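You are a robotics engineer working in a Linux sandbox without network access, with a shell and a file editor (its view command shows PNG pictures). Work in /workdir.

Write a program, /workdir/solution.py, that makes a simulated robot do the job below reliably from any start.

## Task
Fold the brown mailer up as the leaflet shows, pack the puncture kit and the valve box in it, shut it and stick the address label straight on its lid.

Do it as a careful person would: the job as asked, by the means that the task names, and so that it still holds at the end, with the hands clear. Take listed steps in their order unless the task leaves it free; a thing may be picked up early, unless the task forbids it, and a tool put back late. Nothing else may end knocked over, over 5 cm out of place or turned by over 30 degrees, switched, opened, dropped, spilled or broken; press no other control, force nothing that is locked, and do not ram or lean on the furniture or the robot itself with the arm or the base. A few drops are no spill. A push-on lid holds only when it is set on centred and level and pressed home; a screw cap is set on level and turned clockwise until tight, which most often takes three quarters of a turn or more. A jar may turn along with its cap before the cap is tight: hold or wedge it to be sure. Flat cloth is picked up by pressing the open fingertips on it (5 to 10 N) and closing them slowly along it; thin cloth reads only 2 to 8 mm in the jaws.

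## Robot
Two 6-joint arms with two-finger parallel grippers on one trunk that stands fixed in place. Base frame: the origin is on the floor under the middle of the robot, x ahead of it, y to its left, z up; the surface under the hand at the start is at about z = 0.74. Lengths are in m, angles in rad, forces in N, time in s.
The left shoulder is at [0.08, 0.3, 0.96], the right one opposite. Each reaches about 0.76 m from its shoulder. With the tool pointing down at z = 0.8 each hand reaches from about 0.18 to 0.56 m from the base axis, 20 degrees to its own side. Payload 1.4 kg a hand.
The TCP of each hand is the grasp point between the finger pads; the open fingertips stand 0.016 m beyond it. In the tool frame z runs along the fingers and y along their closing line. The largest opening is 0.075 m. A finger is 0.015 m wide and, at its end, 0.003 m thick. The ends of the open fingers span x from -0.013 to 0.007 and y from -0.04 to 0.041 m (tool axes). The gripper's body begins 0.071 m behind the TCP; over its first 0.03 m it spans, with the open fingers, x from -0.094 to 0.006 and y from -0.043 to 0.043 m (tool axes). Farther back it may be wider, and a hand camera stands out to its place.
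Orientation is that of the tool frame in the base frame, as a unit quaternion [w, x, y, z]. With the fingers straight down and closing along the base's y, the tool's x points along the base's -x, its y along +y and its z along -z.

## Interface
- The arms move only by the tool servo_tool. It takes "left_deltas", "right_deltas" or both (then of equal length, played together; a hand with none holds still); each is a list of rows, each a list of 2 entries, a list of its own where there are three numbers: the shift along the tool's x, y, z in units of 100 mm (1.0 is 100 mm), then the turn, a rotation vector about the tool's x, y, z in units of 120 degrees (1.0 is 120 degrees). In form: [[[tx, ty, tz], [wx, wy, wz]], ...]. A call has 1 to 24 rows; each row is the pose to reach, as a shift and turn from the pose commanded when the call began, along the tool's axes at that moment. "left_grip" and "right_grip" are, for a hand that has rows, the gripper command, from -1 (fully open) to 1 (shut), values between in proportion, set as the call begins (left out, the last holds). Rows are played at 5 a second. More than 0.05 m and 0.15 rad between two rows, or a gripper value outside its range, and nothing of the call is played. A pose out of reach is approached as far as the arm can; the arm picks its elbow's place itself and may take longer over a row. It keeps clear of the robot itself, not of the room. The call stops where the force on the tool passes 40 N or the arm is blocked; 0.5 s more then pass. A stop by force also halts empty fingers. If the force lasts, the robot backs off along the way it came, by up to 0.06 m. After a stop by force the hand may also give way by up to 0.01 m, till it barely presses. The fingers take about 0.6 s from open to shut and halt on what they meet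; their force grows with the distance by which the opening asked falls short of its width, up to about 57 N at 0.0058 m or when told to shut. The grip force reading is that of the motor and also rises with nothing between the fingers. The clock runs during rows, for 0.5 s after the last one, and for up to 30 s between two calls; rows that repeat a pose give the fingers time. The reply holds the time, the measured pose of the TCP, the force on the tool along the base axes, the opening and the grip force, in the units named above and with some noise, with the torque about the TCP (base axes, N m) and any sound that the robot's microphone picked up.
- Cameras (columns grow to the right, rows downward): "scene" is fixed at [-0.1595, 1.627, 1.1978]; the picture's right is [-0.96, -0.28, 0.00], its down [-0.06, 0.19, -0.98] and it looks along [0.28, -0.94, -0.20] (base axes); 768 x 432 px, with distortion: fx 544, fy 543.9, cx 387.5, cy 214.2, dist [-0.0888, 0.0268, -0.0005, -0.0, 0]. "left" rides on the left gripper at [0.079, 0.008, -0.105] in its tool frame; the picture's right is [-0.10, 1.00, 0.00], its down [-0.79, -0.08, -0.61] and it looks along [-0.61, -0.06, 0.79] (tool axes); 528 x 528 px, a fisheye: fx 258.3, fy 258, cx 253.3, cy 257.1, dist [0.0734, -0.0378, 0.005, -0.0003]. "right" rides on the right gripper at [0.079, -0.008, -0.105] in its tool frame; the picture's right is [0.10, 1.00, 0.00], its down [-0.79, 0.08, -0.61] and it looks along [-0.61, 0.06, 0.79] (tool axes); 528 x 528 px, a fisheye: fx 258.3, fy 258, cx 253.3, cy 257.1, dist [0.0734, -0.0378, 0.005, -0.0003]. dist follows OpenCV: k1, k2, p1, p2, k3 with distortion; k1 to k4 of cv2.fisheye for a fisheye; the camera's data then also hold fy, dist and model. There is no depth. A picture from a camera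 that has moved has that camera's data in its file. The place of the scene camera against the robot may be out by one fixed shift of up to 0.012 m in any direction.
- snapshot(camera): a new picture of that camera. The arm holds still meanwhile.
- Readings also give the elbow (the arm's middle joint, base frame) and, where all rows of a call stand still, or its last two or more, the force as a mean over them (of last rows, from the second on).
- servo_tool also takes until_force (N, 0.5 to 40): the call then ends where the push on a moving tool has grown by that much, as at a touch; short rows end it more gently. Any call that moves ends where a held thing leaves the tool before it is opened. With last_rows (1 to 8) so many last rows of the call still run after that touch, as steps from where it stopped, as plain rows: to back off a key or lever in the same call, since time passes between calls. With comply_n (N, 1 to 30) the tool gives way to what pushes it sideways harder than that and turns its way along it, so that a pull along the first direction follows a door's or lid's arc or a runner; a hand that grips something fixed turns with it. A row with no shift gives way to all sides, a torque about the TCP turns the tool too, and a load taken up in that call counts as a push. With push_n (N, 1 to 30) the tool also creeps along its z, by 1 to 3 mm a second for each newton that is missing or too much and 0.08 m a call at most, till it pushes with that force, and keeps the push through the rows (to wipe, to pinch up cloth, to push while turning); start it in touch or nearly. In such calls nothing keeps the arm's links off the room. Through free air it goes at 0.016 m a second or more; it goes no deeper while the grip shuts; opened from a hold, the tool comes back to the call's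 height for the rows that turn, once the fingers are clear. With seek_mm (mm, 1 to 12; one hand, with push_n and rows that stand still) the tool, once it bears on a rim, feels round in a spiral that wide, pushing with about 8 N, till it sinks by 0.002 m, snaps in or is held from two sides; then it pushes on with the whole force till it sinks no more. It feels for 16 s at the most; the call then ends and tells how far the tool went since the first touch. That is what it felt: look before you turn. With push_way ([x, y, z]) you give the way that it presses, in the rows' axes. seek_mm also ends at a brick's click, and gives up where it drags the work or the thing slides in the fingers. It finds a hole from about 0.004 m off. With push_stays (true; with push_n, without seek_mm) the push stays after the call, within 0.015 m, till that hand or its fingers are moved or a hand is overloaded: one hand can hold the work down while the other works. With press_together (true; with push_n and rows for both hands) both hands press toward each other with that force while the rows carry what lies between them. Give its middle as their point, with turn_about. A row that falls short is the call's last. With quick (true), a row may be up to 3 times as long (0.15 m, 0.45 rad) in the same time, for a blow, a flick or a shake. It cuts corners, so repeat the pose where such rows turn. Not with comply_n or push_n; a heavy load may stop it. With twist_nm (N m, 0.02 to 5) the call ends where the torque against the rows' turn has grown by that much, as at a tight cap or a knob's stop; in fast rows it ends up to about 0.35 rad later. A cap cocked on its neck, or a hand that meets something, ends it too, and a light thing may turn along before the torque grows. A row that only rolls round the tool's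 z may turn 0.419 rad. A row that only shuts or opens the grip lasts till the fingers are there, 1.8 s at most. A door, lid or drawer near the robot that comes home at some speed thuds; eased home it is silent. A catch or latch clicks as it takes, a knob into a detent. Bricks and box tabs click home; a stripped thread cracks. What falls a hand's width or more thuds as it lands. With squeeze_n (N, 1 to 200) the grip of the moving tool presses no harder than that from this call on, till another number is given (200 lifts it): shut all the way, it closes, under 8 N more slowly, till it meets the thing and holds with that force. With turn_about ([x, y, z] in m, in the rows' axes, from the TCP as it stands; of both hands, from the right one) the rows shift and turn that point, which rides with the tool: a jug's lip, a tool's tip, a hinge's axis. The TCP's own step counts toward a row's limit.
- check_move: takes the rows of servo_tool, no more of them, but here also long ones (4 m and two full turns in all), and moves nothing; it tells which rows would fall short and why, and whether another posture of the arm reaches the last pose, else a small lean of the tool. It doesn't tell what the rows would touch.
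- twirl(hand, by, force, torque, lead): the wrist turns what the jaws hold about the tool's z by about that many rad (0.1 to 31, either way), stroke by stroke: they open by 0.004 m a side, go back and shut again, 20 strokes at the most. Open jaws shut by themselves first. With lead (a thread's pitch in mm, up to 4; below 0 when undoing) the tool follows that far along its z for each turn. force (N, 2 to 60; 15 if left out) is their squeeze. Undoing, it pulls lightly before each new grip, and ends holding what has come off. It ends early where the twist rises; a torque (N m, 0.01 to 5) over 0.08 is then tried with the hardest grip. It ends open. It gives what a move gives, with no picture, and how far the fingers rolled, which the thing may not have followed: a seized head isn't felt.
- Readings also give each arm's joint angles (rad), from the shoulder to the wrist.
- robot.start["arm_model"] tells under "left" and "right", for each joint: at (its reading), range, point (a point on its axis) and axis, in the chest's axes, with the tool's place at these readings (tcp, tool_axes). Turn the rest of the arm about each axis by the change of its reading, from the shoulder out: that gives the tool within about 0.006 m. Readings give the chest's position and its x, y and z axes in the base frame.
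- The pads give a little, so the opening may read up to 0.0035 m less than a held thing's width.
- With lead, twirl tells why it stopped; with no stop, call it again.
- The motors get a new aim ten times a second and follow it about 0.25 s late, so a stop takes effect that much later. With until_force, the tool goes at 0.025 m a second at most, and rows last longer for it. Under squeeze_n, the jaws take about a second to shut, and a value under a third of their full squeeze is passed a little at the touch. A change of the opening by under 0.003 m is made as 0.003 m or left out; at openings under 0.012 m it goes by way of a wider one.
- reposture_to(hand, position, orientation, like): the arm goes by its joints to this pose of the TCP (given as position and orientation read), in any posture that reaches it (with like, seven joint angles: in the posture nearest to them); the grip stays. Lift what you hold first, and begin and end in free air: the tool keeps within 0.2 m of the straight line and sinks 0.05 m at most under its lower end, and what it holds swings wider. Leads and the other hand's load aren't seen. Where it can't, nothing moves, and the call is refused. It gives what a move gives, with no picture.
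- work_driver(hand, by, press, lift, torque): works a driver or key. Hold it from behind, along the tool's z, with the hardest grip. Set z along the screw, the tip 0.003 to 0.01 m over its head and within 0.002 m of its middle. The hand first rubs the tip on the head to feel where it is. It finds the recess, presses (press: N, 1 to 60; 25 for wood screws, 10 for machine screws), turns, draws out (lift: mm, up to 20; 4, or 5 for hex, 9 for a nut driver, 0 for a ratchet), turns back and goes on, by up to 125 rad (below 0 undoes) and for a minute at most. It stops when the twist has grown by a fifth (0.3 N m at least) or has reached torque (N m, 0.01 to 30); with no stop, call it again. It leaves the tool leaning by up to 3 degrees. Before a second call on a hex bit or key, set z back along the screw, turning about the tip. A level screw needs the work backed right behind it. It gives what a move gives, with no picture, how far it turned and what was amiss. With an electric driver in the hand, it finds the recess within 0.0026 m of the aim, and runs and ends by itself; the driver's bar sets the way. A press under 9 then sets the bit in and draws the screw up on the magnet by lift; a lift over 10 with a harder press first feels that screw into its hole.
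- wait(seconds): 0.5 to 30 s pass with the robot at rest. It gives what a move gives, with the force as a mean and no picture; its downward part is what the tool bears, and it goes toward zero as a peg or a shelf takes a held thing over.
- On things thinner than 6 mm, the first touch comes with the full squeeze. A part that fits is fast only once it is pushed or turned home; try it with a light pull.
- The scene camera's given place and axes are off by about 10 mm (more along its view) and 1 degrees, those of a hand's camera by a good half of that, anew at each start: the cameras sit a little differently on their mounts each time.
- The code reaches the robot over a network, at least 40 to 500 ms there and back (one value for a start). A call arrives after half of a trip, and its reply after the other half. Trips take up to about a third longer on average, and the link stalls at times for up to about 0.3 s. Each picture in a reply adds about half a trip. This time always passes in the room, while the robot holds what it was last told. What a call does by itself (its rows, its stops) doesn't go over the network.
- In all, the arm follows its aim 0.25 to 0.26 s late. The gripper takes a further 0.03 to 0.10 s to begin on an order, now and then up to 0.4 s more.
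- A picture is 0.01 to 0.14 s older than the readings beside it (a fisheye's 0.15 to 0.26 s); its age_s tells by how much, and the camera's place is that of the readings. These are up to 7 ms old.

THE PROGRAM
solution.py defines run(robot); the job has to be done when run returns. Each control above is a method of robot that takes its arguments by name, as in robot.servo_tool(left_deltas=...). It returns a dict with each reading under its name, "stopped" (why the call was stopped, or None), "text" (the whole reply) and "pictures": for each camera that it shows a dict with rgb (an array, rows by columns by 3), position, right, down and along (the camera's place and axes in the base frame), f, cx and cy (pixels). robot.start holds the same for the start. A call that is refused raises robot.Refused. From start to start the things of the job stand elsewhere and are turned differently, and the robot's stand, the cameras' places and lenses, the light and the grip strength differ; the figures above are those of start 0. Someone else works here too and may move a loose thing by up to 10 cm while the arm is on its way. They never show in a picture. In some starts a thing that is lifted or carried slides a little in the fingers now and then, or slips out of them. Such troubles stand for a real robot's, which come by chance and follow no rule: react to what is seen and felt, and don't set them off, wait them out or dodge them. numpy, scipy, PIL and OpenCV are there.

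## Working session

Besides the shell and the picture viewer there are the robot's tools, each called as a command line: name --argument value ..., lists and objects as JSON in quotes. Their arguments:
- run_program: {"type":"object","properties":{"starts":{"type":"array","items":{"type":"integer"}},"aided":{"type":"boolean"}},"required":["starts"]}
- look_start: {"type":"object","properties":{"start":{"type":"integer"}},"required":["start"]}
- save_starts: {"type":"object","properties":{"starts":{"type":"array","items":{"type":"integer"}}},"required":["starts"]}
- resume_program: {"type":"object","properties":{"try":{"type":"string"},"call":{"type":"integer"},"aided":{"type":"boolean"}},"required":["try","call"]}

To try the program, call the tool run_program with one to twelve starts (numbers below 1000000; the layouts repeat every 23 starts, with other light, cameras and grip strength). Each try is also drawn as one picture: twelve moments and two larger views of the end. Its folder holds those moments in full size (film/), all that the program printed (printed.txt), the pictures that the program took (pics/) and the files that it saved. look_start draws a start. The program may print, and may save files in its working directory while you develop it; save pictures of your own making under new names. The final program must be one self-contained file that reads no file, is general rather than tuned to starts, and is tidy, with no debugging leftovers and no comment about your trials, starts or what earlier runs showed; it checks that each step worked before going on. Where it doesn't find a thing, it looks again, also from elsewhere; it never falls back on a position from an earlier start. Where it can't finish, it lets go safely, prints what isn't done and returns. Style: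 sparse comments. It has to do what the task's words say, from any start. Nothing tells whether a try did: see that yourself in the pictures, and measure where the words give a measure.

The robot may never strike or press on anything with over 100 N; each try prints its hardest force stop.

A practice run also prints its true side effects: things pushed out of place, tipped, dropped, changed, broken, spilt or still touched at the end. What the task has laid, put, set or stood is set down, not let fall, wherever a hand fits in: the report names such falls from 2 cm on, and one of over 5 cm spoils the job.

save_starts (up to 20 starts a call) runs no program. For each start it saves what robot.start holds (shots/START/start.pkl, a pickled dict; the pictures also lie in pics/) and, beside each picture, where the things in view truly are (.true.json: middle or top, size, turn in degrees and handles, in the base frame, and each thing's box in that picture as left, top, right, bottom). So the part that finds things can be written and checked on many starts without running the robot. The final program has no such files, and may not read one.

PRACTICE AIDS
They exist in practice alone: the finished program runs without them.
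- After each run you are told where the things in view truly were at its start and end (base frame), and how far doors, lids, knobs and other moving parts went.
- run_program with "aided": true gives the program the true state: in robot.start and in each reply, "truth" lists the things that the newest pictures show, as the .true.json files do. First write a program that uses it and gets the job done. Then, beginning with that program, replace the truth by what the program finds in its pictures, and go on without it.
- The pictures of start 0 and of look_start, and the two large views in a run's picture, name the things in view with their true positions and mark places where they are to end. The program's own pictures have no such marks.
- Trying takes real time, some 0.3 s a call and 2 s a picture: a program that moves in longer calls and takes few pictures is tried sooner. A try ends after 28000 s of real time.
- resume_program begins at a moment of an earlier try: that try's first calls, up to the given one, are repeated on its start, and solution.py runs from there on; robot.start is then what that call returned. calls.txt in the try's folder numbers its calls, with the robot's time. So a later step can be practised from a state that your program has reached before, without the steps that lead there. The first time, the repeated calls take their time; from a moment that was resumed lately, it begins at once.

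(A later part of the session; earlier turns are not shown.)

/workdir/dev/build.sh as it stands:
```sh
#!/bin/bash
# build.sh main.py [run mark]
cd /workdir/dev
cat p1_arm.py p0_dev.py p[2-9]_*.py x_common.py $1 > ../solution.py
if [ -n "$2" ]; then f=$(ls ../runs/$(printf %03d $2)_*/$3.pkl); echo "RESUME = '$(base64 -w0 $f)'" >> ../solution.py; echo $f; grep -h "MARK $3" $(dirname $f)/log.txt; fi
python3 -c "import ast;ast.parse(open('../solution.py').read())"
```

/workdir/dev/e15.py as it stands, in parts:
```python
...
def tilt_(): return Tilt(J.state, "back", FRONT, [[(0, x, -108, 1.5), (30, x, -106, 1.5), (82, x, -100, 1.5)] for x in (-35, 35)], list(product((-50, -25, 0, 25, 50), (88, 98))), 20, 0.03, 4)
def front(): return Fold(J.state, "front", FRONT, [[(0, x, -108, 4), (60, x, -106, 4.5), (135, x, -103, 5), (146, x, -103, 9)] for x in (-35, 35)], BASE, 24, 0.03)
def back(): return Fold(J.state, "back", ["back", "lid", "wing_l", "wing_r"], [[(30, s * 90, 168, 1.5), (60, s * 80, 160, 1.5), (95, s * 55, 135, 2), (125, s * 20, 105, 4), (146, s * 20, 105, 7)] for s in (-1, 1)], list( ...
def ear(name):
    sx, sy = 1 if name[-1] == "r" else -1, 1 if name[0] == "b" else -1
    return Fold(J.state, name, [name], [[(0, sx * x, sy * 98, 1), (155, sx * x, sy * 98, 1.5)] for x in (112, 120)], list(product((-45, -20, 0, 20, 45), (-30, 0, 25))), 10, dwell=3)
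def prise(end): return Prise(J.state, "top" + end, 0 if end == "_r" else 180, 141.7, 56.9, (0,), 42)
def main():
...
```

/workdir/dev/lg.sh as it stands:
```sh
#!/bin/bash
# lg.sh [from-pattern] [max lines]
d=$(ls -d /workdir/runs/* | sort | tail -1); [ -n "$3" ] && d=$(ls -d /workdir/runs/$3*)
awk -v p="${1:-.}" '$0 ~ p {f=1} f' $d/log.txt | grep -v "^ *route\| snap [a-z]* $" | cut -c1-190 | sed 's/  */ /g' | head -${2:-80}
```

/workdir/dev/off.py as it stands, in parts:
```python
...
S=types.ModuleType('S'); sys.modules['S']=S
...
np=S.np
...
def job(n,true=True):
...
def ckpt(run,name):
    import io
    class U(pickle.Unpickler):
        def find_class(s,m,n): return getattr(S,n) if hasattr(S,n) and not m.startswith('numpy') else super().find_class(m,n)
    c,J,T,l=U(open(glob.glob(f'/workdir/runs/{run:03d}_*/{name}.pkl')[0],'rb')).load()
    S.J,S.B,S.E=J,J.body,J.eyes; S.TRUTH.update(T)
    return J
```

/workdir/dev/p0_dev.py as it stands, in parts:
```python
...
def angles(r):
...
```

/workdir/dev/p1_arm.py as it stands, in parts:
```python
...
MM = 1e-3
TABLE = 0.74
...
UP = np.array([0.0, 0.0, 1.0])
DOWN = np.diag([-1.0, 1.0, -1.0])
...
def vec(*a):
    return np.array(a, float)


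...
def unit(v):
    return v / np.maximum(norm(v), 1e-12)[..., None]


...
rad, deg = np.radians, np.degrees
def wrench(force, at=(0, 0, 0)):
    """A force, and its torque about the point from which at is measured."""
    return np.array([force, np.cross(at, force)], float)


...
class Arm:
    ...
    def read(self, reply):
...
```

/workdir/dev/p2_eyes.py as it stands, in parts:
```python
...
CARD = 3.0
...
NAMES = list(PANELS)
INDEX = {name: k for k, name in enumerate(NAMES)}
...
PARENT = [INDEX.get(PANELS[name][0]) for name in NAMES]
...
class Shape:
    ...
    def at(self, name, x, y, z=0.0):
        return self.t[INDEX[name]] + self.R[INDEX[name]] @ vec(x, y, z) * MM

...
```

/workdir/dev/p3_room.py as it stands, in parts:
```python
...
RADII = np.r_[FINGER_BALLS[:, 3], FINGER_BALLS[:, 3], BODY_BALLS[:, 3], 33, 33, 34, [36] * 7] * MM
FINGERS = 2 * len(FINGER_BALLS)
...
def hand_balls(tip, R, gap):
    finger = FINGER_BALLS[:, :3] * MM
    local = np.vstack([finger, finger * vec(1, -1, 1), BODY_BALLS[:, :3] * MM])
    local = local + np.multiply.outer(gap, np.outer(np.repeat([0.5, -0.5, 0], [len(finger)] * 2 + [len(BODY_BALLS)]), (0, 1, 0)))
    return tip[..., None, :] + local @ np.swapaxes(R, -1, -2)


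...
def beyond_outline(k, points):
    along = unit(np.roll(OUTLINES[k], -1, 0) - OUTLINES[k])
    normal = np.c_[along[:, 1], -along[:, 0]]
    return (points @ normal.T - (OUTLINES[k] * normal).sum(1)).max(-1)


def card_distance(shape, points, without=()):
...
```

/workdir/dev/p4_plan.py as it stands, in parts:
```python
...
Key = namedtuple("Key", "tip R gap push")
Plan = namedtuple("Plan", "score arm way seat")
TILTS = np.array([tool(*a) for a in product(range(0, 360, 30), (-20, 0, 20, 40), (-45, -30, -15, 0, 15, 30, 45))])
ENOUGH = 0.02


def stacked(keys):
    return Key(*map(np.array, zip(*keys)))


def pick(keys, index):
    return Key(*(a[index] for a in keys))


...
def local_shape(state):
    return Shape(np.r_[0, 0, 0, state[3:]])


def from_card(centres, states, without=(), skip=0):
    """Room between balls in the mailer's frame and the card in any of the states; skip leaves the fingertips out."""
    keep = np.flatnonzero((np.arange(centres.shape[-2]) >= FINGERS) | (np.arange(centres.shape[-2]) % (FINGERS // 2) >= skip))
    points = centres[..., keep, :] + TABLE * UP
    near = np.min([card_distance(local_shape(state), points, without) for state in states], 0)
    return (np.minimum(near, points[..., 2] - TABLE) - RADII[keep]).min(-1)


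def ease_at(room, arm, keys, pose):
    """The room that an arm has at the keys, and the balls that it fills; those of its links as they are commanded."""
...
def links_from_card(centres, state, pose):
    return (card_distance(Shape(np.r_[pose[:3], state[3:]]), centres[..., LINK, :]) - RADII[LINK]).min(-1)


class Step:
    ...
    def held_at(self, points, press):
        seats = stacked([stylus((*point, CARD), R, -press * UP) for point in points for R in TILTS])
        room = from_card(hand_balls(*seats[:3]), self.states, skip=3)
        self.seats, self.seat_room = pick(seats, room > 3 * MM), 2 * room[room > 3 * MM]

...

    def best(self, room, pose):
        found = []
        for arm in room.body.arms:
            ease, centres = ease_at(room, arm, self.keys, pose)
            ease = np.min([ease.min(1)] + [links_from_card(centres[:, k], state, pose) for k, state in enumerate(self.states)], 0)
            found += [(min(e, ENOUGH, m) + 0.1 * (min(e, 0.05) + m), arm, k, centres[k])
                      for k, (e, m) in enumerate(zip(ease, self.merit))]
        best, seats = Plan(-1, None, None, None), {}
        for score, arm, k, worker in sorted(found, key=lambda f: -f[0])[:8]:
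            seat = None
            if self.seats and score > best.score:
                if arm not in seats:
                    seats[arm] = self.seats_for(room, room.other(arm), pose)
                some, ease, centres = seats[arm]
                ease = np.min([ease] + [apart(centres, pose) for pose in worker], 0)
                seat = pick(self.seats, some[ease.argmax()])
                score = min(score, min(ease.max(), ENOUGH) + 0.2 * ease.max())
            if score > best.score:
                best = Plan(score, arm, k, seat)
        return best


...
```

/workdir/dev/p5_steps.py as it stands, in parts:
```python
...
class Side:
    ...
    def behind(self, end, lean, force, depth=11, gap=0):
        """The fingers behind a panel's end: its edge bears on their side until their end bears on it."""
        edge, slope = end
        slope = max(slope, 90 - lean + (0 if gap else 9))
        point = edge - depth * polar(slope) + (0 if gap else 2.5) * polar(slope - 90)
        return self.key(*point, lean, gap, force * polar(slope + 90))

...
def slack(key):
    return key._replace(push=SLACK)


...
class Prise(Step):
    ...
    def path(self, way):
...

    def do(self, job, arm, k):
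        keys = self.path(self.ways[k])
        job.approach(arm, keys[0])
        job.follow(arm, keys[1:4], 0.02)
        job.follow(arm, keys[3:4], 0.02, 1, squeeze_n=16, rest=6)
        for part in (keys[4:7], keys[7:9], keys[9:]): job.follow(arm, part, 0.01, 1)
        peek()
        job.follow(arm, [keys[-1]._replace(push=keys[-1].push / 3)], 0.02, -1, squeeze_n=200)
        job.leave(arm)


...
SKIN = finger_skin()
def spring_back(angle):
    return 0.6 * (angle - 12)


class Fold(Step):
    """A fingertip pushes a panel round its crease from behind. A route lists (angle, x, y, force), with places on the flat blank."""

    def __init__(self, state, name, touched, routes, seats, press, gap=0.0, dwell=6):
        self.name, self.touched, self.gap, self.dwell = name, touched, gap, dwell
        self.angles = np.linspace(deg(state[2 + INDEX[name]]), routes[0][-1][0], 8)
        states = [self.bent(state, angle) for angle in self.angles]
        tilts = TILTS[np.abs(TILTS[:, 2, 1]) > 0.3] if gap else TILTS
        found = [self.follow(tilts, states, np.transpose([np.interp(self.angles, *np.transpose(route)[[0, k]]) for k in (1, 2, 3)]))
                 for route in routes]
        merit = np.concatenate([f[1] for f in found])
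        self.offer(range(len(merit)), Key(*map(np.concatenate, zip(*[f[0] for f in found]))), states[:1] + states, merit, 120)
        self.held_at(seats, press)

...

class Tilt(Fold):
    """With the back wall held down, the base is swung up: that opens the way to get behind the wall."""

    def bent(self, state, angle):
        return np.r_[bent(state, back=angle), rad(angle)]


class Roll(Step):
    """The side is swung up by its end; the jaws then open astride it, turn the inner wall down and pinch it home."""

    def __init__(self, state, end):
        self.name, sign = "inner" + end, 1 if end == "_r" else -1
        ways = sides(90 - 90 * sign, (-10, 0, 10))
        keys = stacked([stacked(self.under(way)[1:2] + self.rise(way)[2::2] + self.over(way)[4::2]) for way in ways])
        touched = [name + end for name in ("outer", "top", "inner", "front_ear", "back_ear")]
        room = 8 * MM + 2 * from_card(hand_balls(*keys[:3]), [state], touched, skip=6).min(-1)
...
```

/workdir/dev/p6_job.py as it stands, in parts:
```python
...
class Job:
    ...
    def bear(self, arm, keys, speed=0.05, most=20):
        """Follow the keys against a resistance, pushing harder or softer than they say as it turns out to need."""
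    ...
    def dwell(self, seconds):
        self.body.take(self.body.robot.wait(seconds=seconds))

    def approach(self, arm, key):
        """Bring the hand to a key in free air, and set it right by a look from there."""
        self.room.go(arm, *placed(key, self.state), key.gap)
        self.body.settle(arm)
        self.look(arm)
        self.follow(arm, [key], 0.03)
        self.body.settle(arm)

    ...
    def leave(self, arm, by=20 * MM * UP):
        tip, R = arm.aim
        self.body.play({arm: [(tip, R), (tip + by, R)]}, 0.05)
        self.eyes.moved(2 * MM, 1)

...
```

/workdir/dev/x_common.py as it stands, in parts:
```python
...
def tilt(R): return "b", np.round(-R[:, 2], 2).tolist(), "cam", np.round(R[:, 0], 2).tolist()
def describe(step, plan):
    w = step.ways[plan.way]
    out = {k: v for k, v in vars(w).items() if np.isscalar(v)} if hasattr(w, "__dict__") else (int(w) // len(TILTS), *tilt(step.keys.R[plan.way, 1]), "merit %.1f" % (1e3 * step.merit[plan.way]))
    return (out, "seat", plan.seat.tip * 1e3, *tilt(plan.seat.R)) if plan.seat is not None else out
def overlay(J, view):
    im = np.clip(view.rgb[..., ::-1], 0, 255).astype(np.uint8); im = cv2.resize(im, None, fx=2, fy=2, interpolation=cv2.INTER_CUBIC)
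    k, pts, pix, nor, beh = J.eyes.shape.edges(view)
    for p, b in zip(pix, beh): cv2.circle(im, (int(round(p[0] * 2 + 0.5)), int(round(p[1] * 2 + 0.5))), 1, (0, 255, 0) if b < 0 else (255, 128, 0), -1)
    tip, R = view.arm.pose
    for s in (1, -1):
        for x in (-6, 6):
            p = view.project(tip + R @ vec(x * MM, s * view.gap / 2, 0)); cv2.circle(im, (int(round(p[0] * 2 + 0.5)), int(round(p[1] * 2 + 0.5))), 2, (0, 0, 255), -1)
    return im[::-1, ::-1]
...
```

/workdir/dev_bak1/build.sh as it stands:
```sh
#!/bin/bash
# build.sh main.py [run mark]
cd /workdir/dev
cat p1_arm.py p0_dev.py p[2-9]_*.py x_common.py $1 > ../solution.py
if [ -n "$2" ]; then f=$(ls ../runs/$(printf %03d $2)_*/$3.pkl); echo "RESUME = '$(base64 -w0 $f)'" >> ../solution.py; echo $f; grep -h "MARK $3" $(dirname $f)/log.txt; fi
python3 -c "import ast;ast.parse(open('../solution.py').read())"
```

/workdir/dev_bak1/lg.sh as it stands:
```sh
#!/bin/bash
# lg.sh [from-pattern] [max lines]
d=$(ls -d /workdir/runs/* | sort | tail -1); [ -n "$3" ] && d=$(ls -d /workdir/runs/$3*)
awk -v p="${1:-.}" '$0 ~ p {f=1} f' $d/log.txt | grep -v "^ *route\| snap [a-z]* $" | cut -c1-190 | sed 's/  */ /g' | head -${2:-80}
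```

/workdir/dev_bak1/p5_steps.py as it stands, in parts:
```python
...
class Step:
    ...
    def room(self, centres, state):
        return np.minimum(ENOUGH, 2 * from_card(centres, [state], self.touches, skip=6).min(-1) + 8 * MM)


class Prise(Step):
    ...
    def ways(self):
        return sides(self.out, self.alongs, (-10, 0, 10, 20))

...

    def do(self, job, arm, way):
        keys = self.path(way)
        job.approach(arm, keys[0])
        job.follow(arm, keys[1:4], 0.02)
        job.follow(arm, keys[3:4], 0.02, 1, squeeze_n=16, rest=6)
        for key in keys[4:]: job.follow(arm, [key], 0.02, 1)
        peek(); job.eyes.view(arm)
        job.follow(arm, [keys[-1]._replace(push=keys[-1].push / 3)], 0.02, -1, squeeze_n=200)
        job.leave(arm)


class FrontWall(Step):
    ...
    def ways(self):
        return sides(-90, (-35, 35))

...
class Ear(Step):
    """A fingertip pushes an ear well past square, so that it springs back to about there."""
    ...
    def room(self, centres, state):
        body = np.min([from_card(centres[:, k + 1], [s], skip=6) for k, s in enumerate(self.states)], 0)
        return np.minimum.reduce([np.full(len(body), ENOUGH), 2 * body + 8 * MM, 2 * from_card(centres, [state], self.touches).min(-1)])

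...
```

```bash
cd /workdir/dev; ./lg.sh . 200 | grep -v " bear" | cut -c1-150
```

```text
PLAN back 13.6 left ((0, 'b', [-0.63, 0.4, 0.66], 'cam', [-0.69, -0.68, -0.24], 'merit 8.8'), 'seat', array([119.1, -10.8, 4.5]), 'b', [0.4, -0.63, 0.
92 l [-315.4 202.2 233.9] e [1.8 3.5 3.9] F [1. 1. 0.] g 0.0/45 
93 r [119.4 -11.4 15.4] e [ 0.3 -0.5 1. ] F [-3. -3. 2.] g 0.0/41 
 fit 125 off [-6.5 3.6] 1.5 {}
95 r [118.6 -11.3 16.1] e [-0.4 -0.4 1.7] F [-1. -2. 1.] g 0.0/42 
96 r [118. -6.4 10. ] e [-1. 4.4 5.5] F [ 2. -2. 14.] g 0.0/41 w[1.6 1.1 0.2] 
97 l [-96.5 181.6 25.9] e [ 0.3 0.9 -0.7] F [0. 1. 1.] g 0.0/44 
 fit 57 off [-7.1 5.1] 1.4 {}
99 l [-96.3 181.3 26.7] e [0.5 0.5 0.1] F [-0. -3. 1.] g 0.0/44 
100 l [-90. 166.8 28. ] e [-0.7 -2.7 -0.8] F [ 1. 1. -1.] g 0.0/45 back=36
103 l [-85.8 145.8 57.4] e [-2. -5.3 -0.3] F [ 1. 2. -2.] g 0.0/45 mailer=(388, -19, 743, -42, 1) wing_l=1 outer_r=1 back=48
104 l [-79.5 115.2 76.4] e [-2.8 -2.4 -3.8] F [ 0. 1. -1.] g 0.0/44 mailer=(388, -19, 744, -42, 2) wing_l=4 outer_r=2 back_ear_r=-1 lid=2 back=61
105 l [-67.9 87.4 81.1] e [-2.8 5.5 -1.7] F [-3. 5. 2.] g 0.0/44 wing_l=1 back=76
106 l [-63.2 54.8 65.5] e [-10.8 -4.9 -7.6] F [-5. 2. 2.] g 0.0/44 w[-1.1 2.8 0.1] mailer=(387, -21, 743, -41, 1) outer_r=1 wing_l=0 back=101
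107 l [-33.4 45.7 53.7] e [ 0. 0. -0.9] F [-3. 2. 2.] g 0.0/45 mailer=(385, -22, 741, -40, 0) outer_r=0 back=109 lid=1
108 l [-23.5 33.9 35.4] e [-3.5 -4.1 -3.1] F [-3. 1. 3.] g 0.0/44 back=133
109 l [-21.3 30.1 34.1] e [-1.3 1.5 3.6] F [-1. 4. 6.] g 0.0/45 back=137 back_ear_r=-3 back_ear_l=-3
112 l [-76.3 116.7 77.9] e [ 0.3 -0.8 -2.3] F [-1. -2. 1.] g 0.0/44 mailer=(384, -22, 742, -40, 0) back_ear_r=-1 back_ear_l=-1 back=80
113 l [-101.8 131.8 106. ] e [-0.1 -1.9 -0.8] F [ 1. -0. -2.] g 0.0/44 
 SYNC {'front': 83, 'back': 80, 'front_ear_r': -8, 'front_ear_l': -7}
115 l [-308.6 215.3 228.8] e [ 0.4 0.8 -1.2] F [ 1. 1. -0.] g 0.0/45 
116 r [125.3 -26.4 23.4] e [-5. 0.7 -0.9] F [ 0. 0. -2.] g 0.0/42 
MARK back 116
PLAN front_ear_l 24.6 left ((0, 'b', [-0.0, -0.0, 1.0], 'cam', [-0.87, 0.5, 0.0], 'merit 22.7'), 'seat', array([44.4, 4.9, 6.3]), 'b', [0.65, -0.37, 0
117 r [44. 6.1 18.9] e [-0.3 1.2 2.6] F [-2. -2. 1.] g 0.0/41 
118 r [44.4 4.6 15.5] e [ 0.1 -0.3 -0.9] F [-3. -3. 1.] g 0.0/42 
 fit 33 off [-5.9 1.9] 1.1 {}
120 r [45.6 7.1 14.8] e [ 1.3 2.2 -1.6] F [-0. -1. 0.] g 0.0/42 
121 r [43.9 3.8 13.1] e [-0.5 -1.1 -3.2] F [ 2. 3. -2.] g 0.0/42 
122 r [43.7 3.4 14.2] e [-0.6 -1.5 -2.1] F [ 2. 2. -2.] g 0.0/42 
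123 r [43.2 4.5 10.8] e [-1.2 -0.4 4.4] F [ 1. -0. 10.] g 0.0/41 mailer=(384, -22, 741, -40, 0)
124 l [-108.3 -85.7 47.6] e [1.2 2.2 0.4] F [-2. 1. 1.] g 0.0/44 
125 l [-108.9 -89.3 47. ] e [ 0.6 -1.5 -0.2] F [-2. 2. -1.] g 0.0/45 
 fit 143 off [-6.6 -0.2] 1.1 {}
127 l [-109.3 -89.5 46.8] e [ 0.1 -1.7 -0.4] F [-1. 1. -0.] g 0.0/45 
128 l [-111. -77.4 36.2] e [-0.1 -1.4 -0.4] F [-0. -0. 1.] g 0.0/44 front_ear_l=-5
131 l [-111.7 -63.7 35.5] e [ 0.2 -2.9 -2.8] F [ 2. -1. -1.] g 0.0/45 front_ear_l=8 front=90
132 l [-109.1 -52. 36.2] e [-1.3 -2.8 -3.4] F [-2. -1. -2.] g 0.0/45 mailer=(384, -22, 742, -40, 0) front_ear_l=15 front=97
133 l [-103.1 -47.9 40.3] e [-0.5 -6.4 -0.3] F [-4. -1. -0.] g 0.0/44 mailer=(386, -21, 742, -41, 0) front=100 outer_l=-1 back=79
134 l [-89.6 -48. 43.2] e [ 4.4 -13.1 1.9] F [-5. -1. -0.] g 0.0/45 w[-2.4 -0.6 -0.4] front_ear_l=14 front=103 outer_l=-2 top_l=1
135 l [-75.8 -48.2 45. ] e [ 6.1 -16.7 3.2] F [-4. -1. -1.] g 0.0/45 w[-2.8 -1.3 -0.5] mailer=(386, -21, 741, -41, 0) front_ear_l=2 front=105 outer_l=
136 l [-62. -49.4 43.1] e [ 5. -14.9 1.7] F [-3. -0. 1.] g 0.0/45 w[-2.6 -1.2 -0.5] 
137 l [-56.5 -52.2 40.7] e [-1.9 -7.7 0.5] F [-3. 1. 0.] g 0.0/45 w[-1.6 0.1 -0. ] front=104
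140 l [-88.5 -42.6 40.4] e [ 5.5 -7.7 -1. ] F [ 2. -2. -0.] g 0.0/45 w[-1.5 -1. -0.2] mailer=(387, -18, 741, -43, 0) front_ear_l=5 front=108 back=78
141 l [-96.7 -39. 79.7] e [-2.7 -4.1 -1.6] F [ 1. 1. -0.] g 0.0/44 mailer=(387, -18, 741, -44, 0) front_ear_l=3 front=84
 SYNC {'front': 84, 'back': 79, 'front_ear_r': -8, 'front_ear_l': 3}
143 l [-321.1 189. 231.2] e [1.4 1.6 1.2] F [2. 1. 0.] g 0.0/45 
144 r [63.5 -7. 27.3] e [-1.7 -1.2 1.1] F [-0. 0. -1.] g 0.0/42 
MARK front_ear_l 144
PLAN front_ear_r 26.2 right ((1, 'b', [0.04, -0.42, 0.91], 'cam', [-0.55, -0.77, -0.33], 'merit 22.9'), 'seat', array([-40.4, 21.7, 5. ]), 'b', [-0.42
145 r [ 136.6 -313. 230.9] e [-1.8 -0.4 0.9] F [0. 2. 1.] g 0.0/42 
146 l [-38.9 21.7 16.5] e [ 1.5 -0. 1.5] F [-1. -0. 1.] g 0.0/45 
 fit 74 off [-5.4 4.3] 2.2 {}
148 l [-40.5 20.6 14.2] e [-0.1 -1.2 -0.7] F [ 1. -1. -0.] g 0.0/45 
149 l [-37. 19.5 8.3] e [ 3.4 -2.2 3.3] F [-1. -1. 15.] g 0.0/44 
150 r [117.4 -97.5 46.9] e [-0. -2.5 0.8] F [ 1. -1. 1.] g 0.0/41 
151 r [116.6 -94.4 46. ] e [-0.8 0.5 -0.2] F [1. 1. 1.] g 0.0/42 
 fit 90 off [-3.3 3. ] 2.3 {}
153 r [116.3 -94.4 46.8] e [-1.1 0.6 0.7] F [-1. -2. 1.] g 0.0/42 
154 r [120.9 -72.7 42.4] e [2.3 5.4 5.9] F [-0. -2. 1.] g 0.0/42 w[ 1.3 -0.6 0. ] mailer=(388, -18, 741, -44, 0) front_ear_r=4 front=86
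157 r [121.3 -57.6 41.8] e [1.1 3.2 3.5] F [-1. -3. 1.] g 0.0/42 front_ear_r=14 front=94
158 r [119.4 -49.9 41.2] e [ 5.3 -5.9 1.2] F [-0. -6. 2.] g 0.0/42 w[-0.6 -1.3 -0.6] mailer=(388, -18, 742, -44, 0) front_ear_r=19 front=97
159 r [119.1 -42.6 41.4] e [ 15.8 -10.1 0.2] F [ 3. -7. 3.] g 0.0/41 w[-1.8 -3. -1.5] mailer=(388, -18, 743, -43, 1) front_ear_r=20 outer_l=1 outer_r=
160 r [115. -33.5 44.4] e [23.7 -7.2 2.6] F [ 9. -2. 2.] g 0.0/42 w[-1.4 -5.1 -2.5] mailer=(389, -12, 743, -42, 1) outer_r=-5 top_r=4 front=107
161 r [ 44.1 -46. 38.2] e [-32.7 -21.6 -3.9] F [ 0. -1. 1.] g 0.0/42 w[-4.4 3. 2.1] mailer=(391, -10, 741, -41, 0) front=106 front_ear_r=5 outer_r=0
162 r [ 34.9 -58.1 27.8] e [-26.1 -29.3 -13.8] F [2. 1. 0.] g 0.0/42 w[-5.9 4.2 1.3] front=100
163 r [ 36.2 -59.6 29.4] e [-13. -22.7 -11.3] F [ 1. 2. -1.] g 0.0/42 w[-4.4 1.9 0.7] front=98
166 r [ 85. -32.3 41.2] e [-6.3 -6. -0.6] F [-1. -3. 1.] g 0.0/42 w[-1.1 1. 0.2] mailer=(397, -9, 742, -37, 0) front_ear_r=4 back=77 front=112 top_r=1
167 r [ 91.9 -40. 77.6] e [-1. 3. -0.5] F [ 1. 3. -2.] g 0.0/41 mailer=(397, -9, 741, -37, 0) front_ear_r=6 front=84
 SYNC {'front': 84, 'back': 79, 'front_ear_r': 6, 'front_ear_l': 3}
169 r [ 97.2 -336. 230.7] e [0.5 4.4 0.7] F [-0. 1. -1.] g 0.0/41 
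170 l [-52.3 15.2 30.8] e [ 1.5 -0.8 -1.4] F [ 2. 0. -2.] g 0.0/45 
MARK front_ear_r 170
PLAN back_ear_l 14.7 left ((0, 'b', [-0.53, -0.24, 0.81], 'cam', [-0.73, 0.62, -0.3], 'merit 19.2'), 'seat', array([48.3, 4.6, 5. ]), 'b', [0.04, -0.4
171 l [-298.5 211.6 231.3] e [ 1.3 -0.5 1.3] F [ 0. -1. -2.] g 0.0/44 
172 r [45.4 6.1 17.1] e [-2.9 1.4 2.1] F [-1. -3. -1.] g 0.0/41 
173 r [46.6 8.5 16.5] e [-1.7 3.9 1.5] F [-2. -1. 0.] g 0.0/41 
174 r [47.8 4. 13.6] e [-0.5 -0.6 -1.4] F [-1. 0. 2.] g 0.0/41 
 fit 100 off [-6. 3.3] 0.7 {}
176 r [49.8 8.3 15.5] e [1.5 3.7 0.5] F [-0. -1. -0.] g 0.0/42 
177 r [46.8 1.1 11.3] e [-1.5 -3.5 -3.6] F [ 1. -0. -1.] g 0.0/42 
178 r [48.3 5.7 16. ] e [0.1 1.1 1. ] F [ 0. -1. -1.] g 0.0/42 
179 r [49. 8.8 9.2] e [0.7 4.2 4.2] F [ 1. -1. 13.] g 0.0/42 
180 l [-116.7 95.8 42.2] e [ 1.7 -1.2 1.1] F [-2. 0. 1.] g 0.0/44 
 fit 67 off [-5.5 3.4] 2.3 {}
182 l [-116. 94.4 40.8] e [ 2.4 -2.6 -0.3] F [-2. -0. 0.] g 0.0/44 
183 l [-117.7 95.2 40.8] e [ 0.7 -1.8 -0.3] F [ 2. -2. -2.] g 0.0/45 
184 l [-113.4 95.7 37.6] e [-1.4 7.6 4.1] F [-4. 2. 4.] g 0.0/45 w[2. 0. 1.1] back_ear_l=0 back=74
187 l [-113. 74.2 40.8] e [2.5 3.4 3.9] F [-1. 2. -1.] g 0.0/45 back_ear_l=11 back=91
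188 l [-108.8 59.9 42.3] e [2.2 5.3 2.3] F [-2. 3. 0.] g 0.0/45 back_ear_l=34
189 l [-98. 46.9 44.4] e [2. 4.3 2.1] F [-2. 2. 1.] g 0.0/44 back_ear_l=64
190 l [-83.6 40.3 45.3] e [3.2 3.2 1.9] F [-2. 2. 0.] g 0.0/45 back_ear_l=96 back=77
191 l [-70.4 37. 44.3] e [ 2.8 -0.3 1. ] F [-4. -0. 0.] g 0.0/45 back_ear_l=113 back=72
192 l [-60.9 42.3 42.6] e [ 0.1 -0.6 0.4] F [-3. -1. 0.] g 0.0/45 back_ear_l=125 back=69
193 l [-54.6 50.7 39.2] e [-1.3 0.6 -1.6] F [-2. -1. 0.] g 0.0/45 back_ear_l=138 back=66 lid=-1
196 l [-100.1 43.4 40. ] e [-0.1 0.8 -2.3] F [ 2. -1. -1.] g 0.0/45 back_ear_l=79
197 l [-121.1 33.6 73.9] e [ 0.1 0.4 -1. ] F [ 1. -0. -1.] g 0.0/44 
 SYNC {'front': 84, 'back': 66, 'front_ear_r': 5, 'front_ear_l': 3, 'back_ear_l': 79}
199 l [-300.7 213.5 232.2] e [-0.9 1.4 2.2] F [ 1. -1. -1.] g 0.0/44 
200 r [50.5 -7.8 30.4] e [ 1.2 -1.1 -1.8] F [ 1. 3. -1.] g 0.0/42 
MARK back_ear_l 200
PLAN back_ear_r 16.1 right ((1, 'b', [0.17, -0.38, 0.91], 'cam', [-0.86, 0.39, 0.33], 'merit 22.3'), 'seat', array([-40.4, -3.3, 5. ]), 'b', [-0.42, -
201 r [ 97.5 -339.4 227.1] e [ 0.8 0.9 -2.9] F [ 0. 1. -2.] g 0.0/41 
202 l [-37.8 -2.7 16.6] e [2.6 0.5 1.6] F [-2. 0. 1.] g 0.0/44 
203 l [-41.1 -3.9 13.9] e [-0.7 -0.6 -1.1] F [ 2. -0. -0.] g 0.0/45 
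 fit 105 off [-7.9 2. ] 1.1 {}
205 l [-40.9 -3.8 13.7] e [-0.5 -0.6 -1.3] F [ 1. -1. -1.] g 0.0/45 
206 l [-36.3 -6.7 8.3] e [ 4.1 -3.4 3.3] F [-1. -1. 14.] g 0.0/44 
207 r [125.9 103.8 35.9] e [3.8 1.6 3.8] F [-3. -5. -0.] g 0.0/41 
208 r [123.9 104.6 33.9] e [1.8 2.4 1.7] F [ 2. 3. -1.] g 0.0/42 
209 r [121.9 101.6 31.4] e [-0.2 -0.6 -0.7] F [ 3. 4. -2.] g 0.0/42 
 fit 54 off [-6.3 2. ] 1.2 {}
211 r [124.2 104.6 38.9] e [2.1 2.4 6.7] F [-2. -3. -0.] g 0.0/42 
212 r [123.7 103.5 35.8] e [1.6 1.3 3.6] F [0. 1. 1.] g 0.0/42 
213 r [121.5 100.5 30.6] e [-0.6 -1.7 -1.5] F [2. 2. 0.] g 0.0/42 
214 r [120.2 98.6 26.3] e [0.2 2.8 0.1] F [2. 4. 0.] g 0.0/41 back_ear_r=1
217 r [119. 73.5 30.9] e [-3.8 -1.9 -4.4] F [ 3. 5. -0.] g 0.0/42 back_ear_r=14 back=85
218 r [115.9 59.8 36.8] e [-1.7 0.6 -5.7] F [ 4. 4. -1.] g 0.0/42 back_ear_r=19 outer_l=0 back=92
219 r [107.6 49. 44. ] e [ 2.2 2.4 -4.2] F [ 2. 2. -1.] g 0.0/42 back_ear_r=36
220 r [95.4 40.6 46.6] e [ 6.3 0.6 -4.4] F [ 4. 2. -1.] g 0.0/42 w[ 0.3 -1.1 -1. ] back_ear_r=69 back=90
221 r [70.6 39.6 44.8] e [-2.3 -0.3 -6.3] F [2. 1. 0.] g 0.0/42 back_ear_r=117 back=70
222 r [53.3 44. 42.2] e [-4.2 -1.6 -6.4] F [ 3. 1. -1.] g 0.0/42 back_ear_r=138 back=66
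223 r [46. 54.2 43.4] e [-0.3 -1.8 -0.6] F [-1. -3. 1.] g 0.0/42 back_ear_r=150 back=62
226 r [105.6 46.3 46.4] e [ 0.3 -0.4 -1.7] F [-3. -2. 1.] g 0.0/41 mailer=(397, -8, 741, -37, 0) back_ear_r=87
227 r [111.1 28.8 76.6] e [-1.2 -2.6 -7.8] F [ 1. 1. -1.] g 0.0/41 
 SYNC {'front': 84, 'back': 62, 'front_ear_r': 7, 'back_ear_r': 87, 'front_ear_l': 3, 'back_ear_l': 79}
229 r [ 96.3 -340.6 228. ] e [-1. 0.5 -2. ] F [0. 1. 1.] g 0.0/41 
230 l [-53.9 -3.7 31. ] e [-0.4 1.7 -1.1] F [ 1. 0. -1.] g 0.0/44 
MARK back_ear_r 230
```

```bash
cd /workdir/dev; python3 - <<'E'
p='p4_plan.py'; s=open(p).read()
s=s.replace('''ENOUGH = 0.02
''','''TURNS = np.arccos(np.clip((np.einsum("aij,bij->ab", TILTS, TILTS) - 1) / 2, -1, 1))
ENOUGH = 0.02
''')
old=s[s.index("    def best(self, room, pose):"):s.index("        best, seats = Plan(-1")]
new='''    def ease(self, room, arm, keys, pose):
        ease, centres = ease_at(room, arm, keys, pose)
        links = [links_from_card(centres[:, k], state, pose) for k, state in enumerate(self.states)]
        return np.minimum(ease, np.transpose(links)), centres

    def candidates(self, room, arm, pose):
        ease, centres = self.ease(room, arm, self.keys, pose)
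        return [(min(e, ENOUGH, m) + 0.1 * (min(e, 0.05) + m), arm, *rest)
                for e, m, *rest in zip(ease.min(1), self.merit, self.ways, centres)]

    def best(self, room, pose):
        found = [way for arm in room.body.arms for way in self.candidates(room, arm, pose)]
'''
s=s.replace(old,new)
s=s.replace("key=lambda f: -f[0])[:8]:","key=lambda f: -f[0])[:10]:")
open(p,'w').write(s)

p='p5_steps.py'; s=open(p).read()
old=s[s.index("class Fold(Step):"):s.index("class Tilt(Fold):")]
new='''def easiest_paths(ease, turning):
    """For each tilt at the middle key: the cost of the easiest run of tilts through all keys, and that run."""
    cost, middle = np.exp(-np.maximum(ease, -0.05) / 0.006), ease.shape[1] // 2
    total, runs = cost[:, middle].copy(), [np.arange(len(ease))]
    for columns in (range(middle), range(ease.shape[1] - 1, middle, -1)):
        so_far, came = 0, []
        for k in columns:
            options = so_far + cost[:, k] + turning
            came.append(options.argmin(1))
            so_far = options.min(1)
        total += so_far
        runs.reverse()
        for step in came[::-1]:
            runs.append(step[runs[-1]])
    return total, np.transpose(runs)


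class Fold(Step):
    """A fingertip pushes a panel round its crease from behind. A route lists (angle, x, y, force), with places on the flat blank."""

    def __init__(self, state, name, touched, routes, seats, press, gap=0.0, dwell=6, tip_only=False):
        self.name, self.touched, self.gap, self.dwell, self.tip_only = name, touched, gap, dwell, tip_only
        self.angles = np.linspace(deg(state[2 + INDEX[name]]), routes[0][-1][0], 8)
        self.states = [self.bent(state, angle) for angle in self.angles]
        usable = np.abs(TILTS[:, 2, 1]) > (0.3 if gap else -1)
        turns, self.tilts = TURNS[usable][:, usable], TILTS[usable]
        self.turning = np.where(turns < rad(37), 0.08 * turns, 1e6)
        self.routes = [self.follow(np.transpose([np.interp(self.angles, *np.transpose(route)[[0, k]]) for k in (1, 2, 3)]))
                       for route in routes]
        self.held_at(seats, press)

    def bent(self, state, angle):
        return bent(state, **{self.name: angle})

    def touch(self, shape, point, normal):
        """Where the pushing finger's end is when it bears on the card at or beside the point, and by how much it leads the rest."""
        R = self.tilts
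        lower = -np.sign(R[:, 2, 1] + 1e-9)[:, None] * R[..., 1]
        skin = SKIN[:, :1] * R[:, None, :, 0] + SKIN[:, 1:2] * lower[:, None] + SKIN[:, 2:] * R[:, None, :, 2]
        if not self.gap:
            skin = np.concatenate([skin, skin - 2 * SKIN[:, 1:2] * lower[:, None]], 1)
        upper = np.resize(SKIN[:, 2], skin.shape[1]) < -0.02
        end, lead, some = np.tile(point, (len(R), 1)), np.zeros(len(R)), np.arange(len(R))
        for share in (0.8, 0.8, 0.8, 1):
            depth = np.full(skin[some].shape[:2], -0.03)
            for k in map(INDEX.get, self.touched):
                local = (end[some, None] + skin[some] - shape.t[k]) @ shape.R[k]
                depth = np.maximum(depth, np.where(beyond_outline(k, local[..., :2]) < 0, local[..., 2] + CARD / 2 * MM, -1))
            sunk = np.maximum(depth.max(1), -6 * MM)
            end[some] -= sunk[:, None] * normal
            lead[some] = depth[:, ~upper].max(1) - depth[:, upper].max(1)
            lack = np.maximum(TABLE - end[some, 2] - skin[some, :, 2].min(1), 0)
            end[some] += (share * lack / R[some, 2, 2])[:, None] * R[some, :, 2]
            some = some[lack > 0]
        return end, lower, lead

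    def follow(self, marks):
        """For each tilt of the hand: keys that just touch the card, how well they do, and the way in."""
        R, keys, merit, gap = self.tilts, [], [], np.full(len(self.tilts), self.gap)
        for state, (x, y, force) in zip(self.states, marks):
            shape = local_shape(state)
            k = min(map(INDEX.get, self.touched), key=lambda k: beyond_outline(k, vec(x, y) * MM))
            point, normal = shape.at(NAMES[k], x, y), shape.R[k][:, 2]
            end, lower, lead = self.touch(shape, point, normal)
            tip = end - self.gap / 2 * lower - TABLE * UP
            slant = np.minimum(R[..., 2] @ normal, 0)
            push = force * (1 + slant ** 2)[:, None] * unit(normal - slant[:, None] * R[..., 2])
            keys.append(Key(tip, R, gap, np.stack([push, np.cross(self.gap / 2 * lower, push)], 1)))
            centres = hand_balls(tip, R, gap)
            body = card_distance(shape, centres[:, FINGERS:] + TABLE * UP) - RADII[FINGERS:centres.shape[1]]
            overlap = -beyond_outline(k, ((end - shape.t[k]) @ shape.R[k])[:, :2])
            merit.append(np.min([8 * MM + 2 * from_card(centres, [state], self.touched, skip=3), 4 * MM + 2 * body.min(1),
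                                 0.1 * (slant + 0.95), 8 * MM + 3 * overlap,
                                 6 * MM + 3 * lead if self.tip_only else 0.05 + (end - point) @ normal], 0))
            if len(keys) == 1:
                away = tip - 0.012 * (R[..., 2] + normal)
                away[:, 2] = np.maximum(away[:, 2], np.minimum(tip[:, 2] + 8 * MM, 0.025))
        return Key(*(np.swapaxes(a, 0, 1) for a in stacked(keys))), np.transpose(merit), away

    def candidates(self, room, arm, pose):
        found, columns = [], np.arange(len(self.states))
        for keys, merit, away in self.routes:
            ease, centres = self.ease(room, arm, keys, pose)
            ease = np.minimum(ease, merit)
            cost, runs = easiest_paths(np.minimum(ease, 0.03), self.turning)
            for run in runs[np.argsort(cost)[:8]]:
                least = ease[run, columns].min()
                found.append((min(least, ENOUGH) + 0.2 * least - 5e-4 * self.turning[run[1:], run[:-1]].sum() / 0.08,
                              arm, (pick(keys, (run, columns)), away[run[0]]), centres[run, columns]))
        return found

    def do(self, job, arm, way):
        keys = [pick(way[0], k) for k in range(len(self.states))]
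        outside = slack(keys[0])._replace(tip=way[1])
        low = keys[0].tip[2] < 0.02 and not self.tip_only
        job.approach(arm, outside)
        if low:
            job.follow(arm, [outside._replace(tip=np.r_[outside.tip[:2], keys[0].tip[2]], push=wrench(-UP))], 0.02)
        job.follow(arm, [keys[0]._replace(push=keys[0].push / 2 - wrench(2 * UP * low))], 0.02)
        job.bear(arm, keys[1:])
        job.dwell(self.dwell)
        job.follow(arm, [slack(key) for key, angle in zip(keys, self.angles) if angle > spring_back(self.angles[-1]) - 20][::-1], 0.08)
        job.leave(arm, -0.04 * arm.aim[1][:, 2])


'''
s=s.replace(old,new)
s=s.replace('''    def do(self, job, arm, k):
        keys = self.path(self.ways[k])''','''    def do(self, job, arm, way):
        keys = self.path(way)''')
s=s.replace('''    def do(self, job, arm, k):
        way = self.ways[k]
''','''    def do(self, job, arm, way):
''')
open(p,'w').write(s)

p='x_common.py'; s=open(p).read()
old=s[s.index("def describe("):s.index("def overlay(")]
new='''def describe(step, plan):
    w = plan.way
    out = {k: v for k, v in vars(w).items() if np.isscalar(v)} if hasattr(w, "__dict__") else " ".join("%d/%d/%d" % hpl(R) for R in w[0].R)
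    return f"{out} seat {np.round(plan.seat.tip * 1e3)} {hpl(plan.seat.R)}" if plan.seat is not None else out
def hpl(R):
    h, l, p = Rotation.from_matrix(R @ DOWN.T).as_euler("ZXY", degrees=True); return round(h), round(-p), round(l)
'''
s=s.replace(old,new)
open(p,'w').write(s)
p='e15.py'; s=open(p).read()
s=s.replace("[[(0, sx * x, sy * 98, 1), (155, sx * x, sy * 98, 1.5)] for x in (112, 120)]","[[(0, sx * 123, sy * 75, 1), (158, sx * 123, sy * 75, 1.5)]]").replace("10, dwell=3)","10, dwell=3, tip_only=True)")
open(p,'w').write(s)
E
./build.sh e15.py 37 back; cat > /workdir/tmp/t1.py <<'E'
exec(open('/workdir/dev/off.py').read())
J=ckpt(37,'back')
def show(n,st):
    t=time.time(); p=st.best(J.room,J.state); print(n,round(p.score*1e3,1),p.arm.name,S.describe(st,p),round(time.time()-t,1))
    print(np.round(p.way[0].tip*1e3).astype(int).tolist())
for n in ("front_ear_l", "front_ear_r", "back_ear_l", "back_ear_r"): show(n,S.ear(n))
J=ckpt(36,'front'); show('back',S.back())
J=ckpt(35,'tilt'); show('front',S.front())
J=ckpt(31,'prised'); show('tilt',S.tilt_())
E
python3 /workdir/tmp/t1.py
```

```text
../runs/037_start13/back.pkl
MARK back 116
MARK back_ear_l 200
MARK back_ear_r 230
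front_ear_l -1.0 left -60/-20/0 -30/-20/15 -30/0/15 -30/20/15 -30/40/0 -30/40/0 -30/40/0 -30/40/0 seat [44.  5.  6.] (120, 40, 30) 0.2
[[-122, -76, 13], [-123, -56, 16], [-118, -41, 17], [-104, -27, 19], [-88, -21, 20], [-70, -21, 20], [-54, -29, 19], [-42, -42, 17]]
front_ear_r 23.0 right 30/-20/45 30/0/45 30/0/45 30/0/45 30/0/45 60/0/45 60/0/45 90/0/30 seat [-40.  22.   5.] (-30, 20, 15) 0.2
[[121, -78, 13], [123, -56, 16], [116, -40, 18], [105, -28, 19], [90, -21, 20], [72, -20, 20], [55, -27, 19], [43, -40, 18]]
back_ear_l 7.9 left -60/40/30 -60/40/30 -30/40/15 -30/40/15 -30/40/15 0/40/15 0/40/15 0/40/15 seat [ 20. -30.   3.] (60, 0, 15) 0.2
[[-123, 75, 13], [-122, 53, 17], [-115, 38, 19], [-102, 27, 22], [-85, 22, 23], [-68, 23, 22], [-52, 31, 21], [-42, 44, 18]]
back_ear_r -2.6 right 60/0/45 90/40/45 90/40/45 90/40/45 90/40/45 90/40/45 90/40/45 90/40/45 seat [-40.  22.   5.] (-30, 20, 15) 0.2
[[123, 83, 11], [128, 66, 14], [119, 42, 19], [103, 28, 21], [86, 22, 23], [67, 23, 22], [51, 32, 21], [42, 44, 18]]
back 9.6 left 60/-20/-45 60/-20/-45 60/-20/-45 60/-20/-45 60/-20/-45 60/-20/-45 60/-20/-45 60/-20/-45 seat [119. -11.   4.] (60, 20, 45) 0.3
[[-89, 169, 30], [-84, 143, 65], [-77, 109, 84], [-65, 82, 83], [-52, 59, 73], [-33, 44, 54], [-20, 37, 38], [-20, 28, 29]]
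front 24.6 right 0/-20/30 0/-20/30 0/-20/30 0/-20/30 0/-20/30 0/-20/30 0/-20/30 0/-20/30 seat [-39.  36.   5.] (0, 20, -15) 0.2
[[-33, -99, 10], [-35, -92, 25], [-35, -81, 41], [-35, -66, 49], [-35, -53, 52], [-35, -39, 51], [-35, -26, 44], [-35, -16, 35]]
tilt 24.1 right 0/-20/30 0/-20/30 0/-20/30 0/-20/30 0/-20/30 0/-20/30 0/-20/30 0/-20/30 seat [-44.  99.   5.] (0, 20, -15) 0.2
[[-32, -100, 10], [-35, -92, 41], [-35, -80, 76], [-35, -61, 106], [-35, -36, 132], [-35, -7, 151], [-35, 23, 163], [-35, 55, 169]]
```

```bash
cd /workdir/dev; python3 - <<'E'
p='p5_steps.py'; s=open(p).read()
s=s.replace(''', gap=0.0, dwell=6, tip_only=False):
        self.name, self.touched, self.gap, self.dwell, self.tip_only = name, touched, gap, dwell, tip_only''',''', gap=0.0, dwell=6):
        self.name, self.touched, self.gap, self.dwell = name, touched, gap, dwell''')
s=s.replace('''6 * MM + 3 * lead if self.tip_only else 0.05 + (end - point) @ normal], 0))''','''0.05 + (end - point) @ normal, self.leading(state, lead)], 0))''')
s=s.replace('''    def touch(self, shape, point, normal):''','''    def leading(self, state, lead):
        return 1 + lead

    def touch(self, shape, point, normal):''')
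s=s.replace("low = keys[0].tip[2] < 0.02 and not self.tip_only","low = self.gap and keys[0].tip[2] < 0.02")
s=s.replace('''class Roll(Step):''','''class Ear(Fold):
    """An ear is pushed low down and with the very fingertip, or its wall would bend instead."""

    def __init__(self, state, name):
        self.wall = NAMES[PARENT[INDEX[name]]]
        x, y = 123 * (1 if name.endswith("_r") else -1), 75 * (1 if self.wall == "back" else -1)
        super().__init__(state, name, [name], [[(0, x, y, 1), (158, x, y, 1.5)]], list(product((-45, -20, 0, 20, 45), (-30, 0, 25))), 12, dwell=3)

    def bent(self, state, angle):
        return bent(state, **{self.name: angle, self.wall: min(90, deg(state[2 + INDEX[self.wall]]) + 6 * np.cos(rad(angle)))})

    def leading(self, state, lead):
        return 0.012 + 2 * lead + 0.04 * np.sin(state[2 + INDEX[self.name]]) ** 4


class Roll(Step):''')
open(p,'w').write(s)
p='e15.py'; s=open(p).read()
s=s[:s.index("def ear(name)")]+"def ear(name): return Ear(J.state, name)\n"+s[s.index("def prise(end)"):]
open(p,'w').write(s)
E
./build.sh e15.py 37 back >/dev/null; cat > /workdir/tmp/t1.py <<'E'
exec(open('/workdir/dev/off.py').read())
J=ckpt(37,'back')
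def show(n,st):
    t=time.time(); p=st.best(J.room,J.state); print(n,round(p.score*1e3,1),p.arm.name,S.describe(st,p),round(time.time()-t,1))
    print(np.round(p.way[0].tip*1e3).astype(int).tolist())
    keys,merit,away=st.routes[0]
    print('  merit',merit.max(0)*1e3)
    for arm in J.body.arms:
        e,c=st.ease(J.room,arm,keys,J.state); print('  ',arm.name,np.minimum(e,merit).max(0)*1e3)
for n in ("front_ear_l", "front_ear_r", "back_ear_l", "back_ear_r"): show(n,S.ear(n))
E
python3 /workdir/tmp/t1.py
```

```text
front_ear_l 14.9 left -60/-20/-15 -60/-20/0 -60/0/0 -30/20/0 -30/40/0 -30/40/0 -30/40/0 -30/40/0 seat [45.  0.  3.] (60, 0, 45) 0.2
[[-122, -75, 15], [-123, -57, 15], [-121, -44, 16], [-110, -29, 17], [-88, -21, 20], [-70, -22, 21], [-54, -30, 21], [-42, -44, 19]]
  merit [41.  41.  41.  41.  41.  41.  41.  38.6]
   left [18.1 15.4 15.3 32.1 38.9 40.7 30.3 28. ]
   right [13.4 10.5 16.5 32.4 34.5 34.8 29.5 28.5]
front_ear_r 22.4 right 0/-20/30 0/-20/30 0/-20/30 0/-20/30 0/-20/30 0/-20/15 0/-20/0 0/-20/0 seat [-42.  -3.   7.] (-30, 40, 15) 0.4
[[122, -72, 15], [123, -55, 15], [117, -40, 16], [106, -27, 17], [90, -21, 20], [72, -21, 21], [55, -29, 21], [42, -43, 19]]
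  merit [41.  41.  41.  41.  41.  41.  41.  38.6]
   left [22.6 18.   9.9 14.7 19.7 25.5 21.6 21.9]
   right [27.  28.6 33.7 41.  37.9 37.1 29.1 24.1]
back_ear_l 13.8 left -60/40/30 -30/40/15 -30/20/15 -30/20/15 -30/20/15 -30/20/15 -30/20/15 -30/20/15 seat [ 45. -30.   3.] (60, 0, 15) 0.2
[[-123, 72, 14], [-123, 54, 16], [-121, 43, 17], [-106, 28, 20], [-86, 22, 23], [-68, 24, 24], [-52, 33, 23], [-42, 45, 20]]
  merit [39. 41. 41. 41. 41. 41. 41. 41.]
   left [32.5 35.7 25.5 32.5 41.  41.  38.6 37.9]
   right [ 8.6 11.3 20.5 32.2 41.  39.9 40.6 39.2]
back_ear_r -2.6 right 30/-20/45 30/0/45 30/0/45 30/0/45 30/0/45 30/0/45 30/0/45 30/0/45 seat [-40.   0.   7.] (0, 40, 0) 0.2
[[123, 83, 13], [127, 64, 15], [119, 42, 17], [104, 27, 20], [88, 22, 23], [69, 23, 24], [53, 32, 23], [41, 47, 20]]
  merit [39. 41. 41. 41. 41. 41. 41. 41.]
   left [ 8.   5.8 -2.   6.7 19.5 30.7 36.7 26.8]
   right [-1.4 10.8 30.  37.  41.  41.  41.  41. ]
```

```bash
cd /workdir/dev; python3 - <<'E'
p='p5_steps.py'; s=open(p).read()
s=s.replace("return 0.012 + 2 * lead + 0.04 * np.sin(state[2 + INDEX[self.name]]) ** 4","return np.maximum(0.012 + 2 * lead, 0.009 + 0.2 * lead) + 0.04 * np.sin(state[2 + INDEX[self.name]]) ** 4")
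open(p,'w').write(s)
E
./build.sh e15.py 37 back >/dev/null; python3 /workdir/tmp/t1.py
```

```text
front_ear_l 17.6 left -60/-20/-15 -60/-20/0 -60/0/0 -30/20/0 -30/40/0 -30/40/0 -30/40/0 -30/40/0 seat [45.  0.  3.] (60, 0, 45) 0.2
[[-122, -75, 15], [-123, -57, 15], [-121, -44, 16], [-110, -29, 17], [-88, -21, 20], [-70, -22, 21], [-54, -30, 21], [-42, -44, 19]]
  merit [41.  41.  41.  41.  41.  41.  41.  38.6]
   left [18.1 15.4 15.5 34.2 38.9 40.7 30.3 28. ]
   right [13.4 10.5 16.5 32.4 34.5 34.8 29.5 28.5]
front_ear_r 22.4 right 0/-20/30 0/-20/30 0/-20/30 0/-20/30 0/-20/30 0/-20/15 0/-20/0 0/-20/0 seat [-42.  -3.   7.] (-30, 40, 15) 0.4
[[122, -72, 15], [123, -55, 15], [117, -40, 16], [106, -27, 17], [90, -21, 20], [72, -21, 21], [55, -29, 21], [42, -43, 19]]
  merit [41.  41.  41.  41.  41.  41.  41.  38.6]
   left [22.6 18.  14.6 15.5 19.7 25.5 21.6 21.9]
   right [27.  28.6 33.7 41.  37.9 37.1 29.1 24.1]
back_ear_l 13.8 left -60/40/30 -30/40/15 -30/20/15 -30/20/15 -30/20/15 -30/20/15 -30/20/15 -30/20/15 seat [ 45. -30.   3.] (60, 0, 15) 0.2
[[-123, 72, 14], [-123, 54, 16], [-121, 43, 17], [-106, 28, 20], [-86, 22, 23], [-68, 24, 24], [-52, 33, 23], [-42, 45, 20]]
  merit [39. 41. 41. 41. 41. 41. 41. 41.]
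   left [32.5 35.7 25.5 32.5 41.  41.  38.6 37.9]
   right [ 8.7 11.3 20.5 32.2 41.  39.9 40.6 39.2]
back_ear_r 7.3 right 30/0/30 30/0/30 30/0/30 30/0/30 30/0/30 30/0/30 30/0/30 30/0/30 seat [-44.  -5.   6.] (-60, 40, 30) 0.2
[[123, 96, 12], [127, 65, 15], [119, 41, 17], [104, 27, 20], [88, 22, 23], [70, 23, 24], [53, 32, 23], [41, 47, 20]]
  merit [39. 41. 41. 41. 41. 41. 41. 41.]
   left [ 8.   5.8  8.3  8.5 19.5 30.7 36.7 26.8]
   right [ 6.3 10.8 30.  37.  41.  41.  41.  41. ]
```

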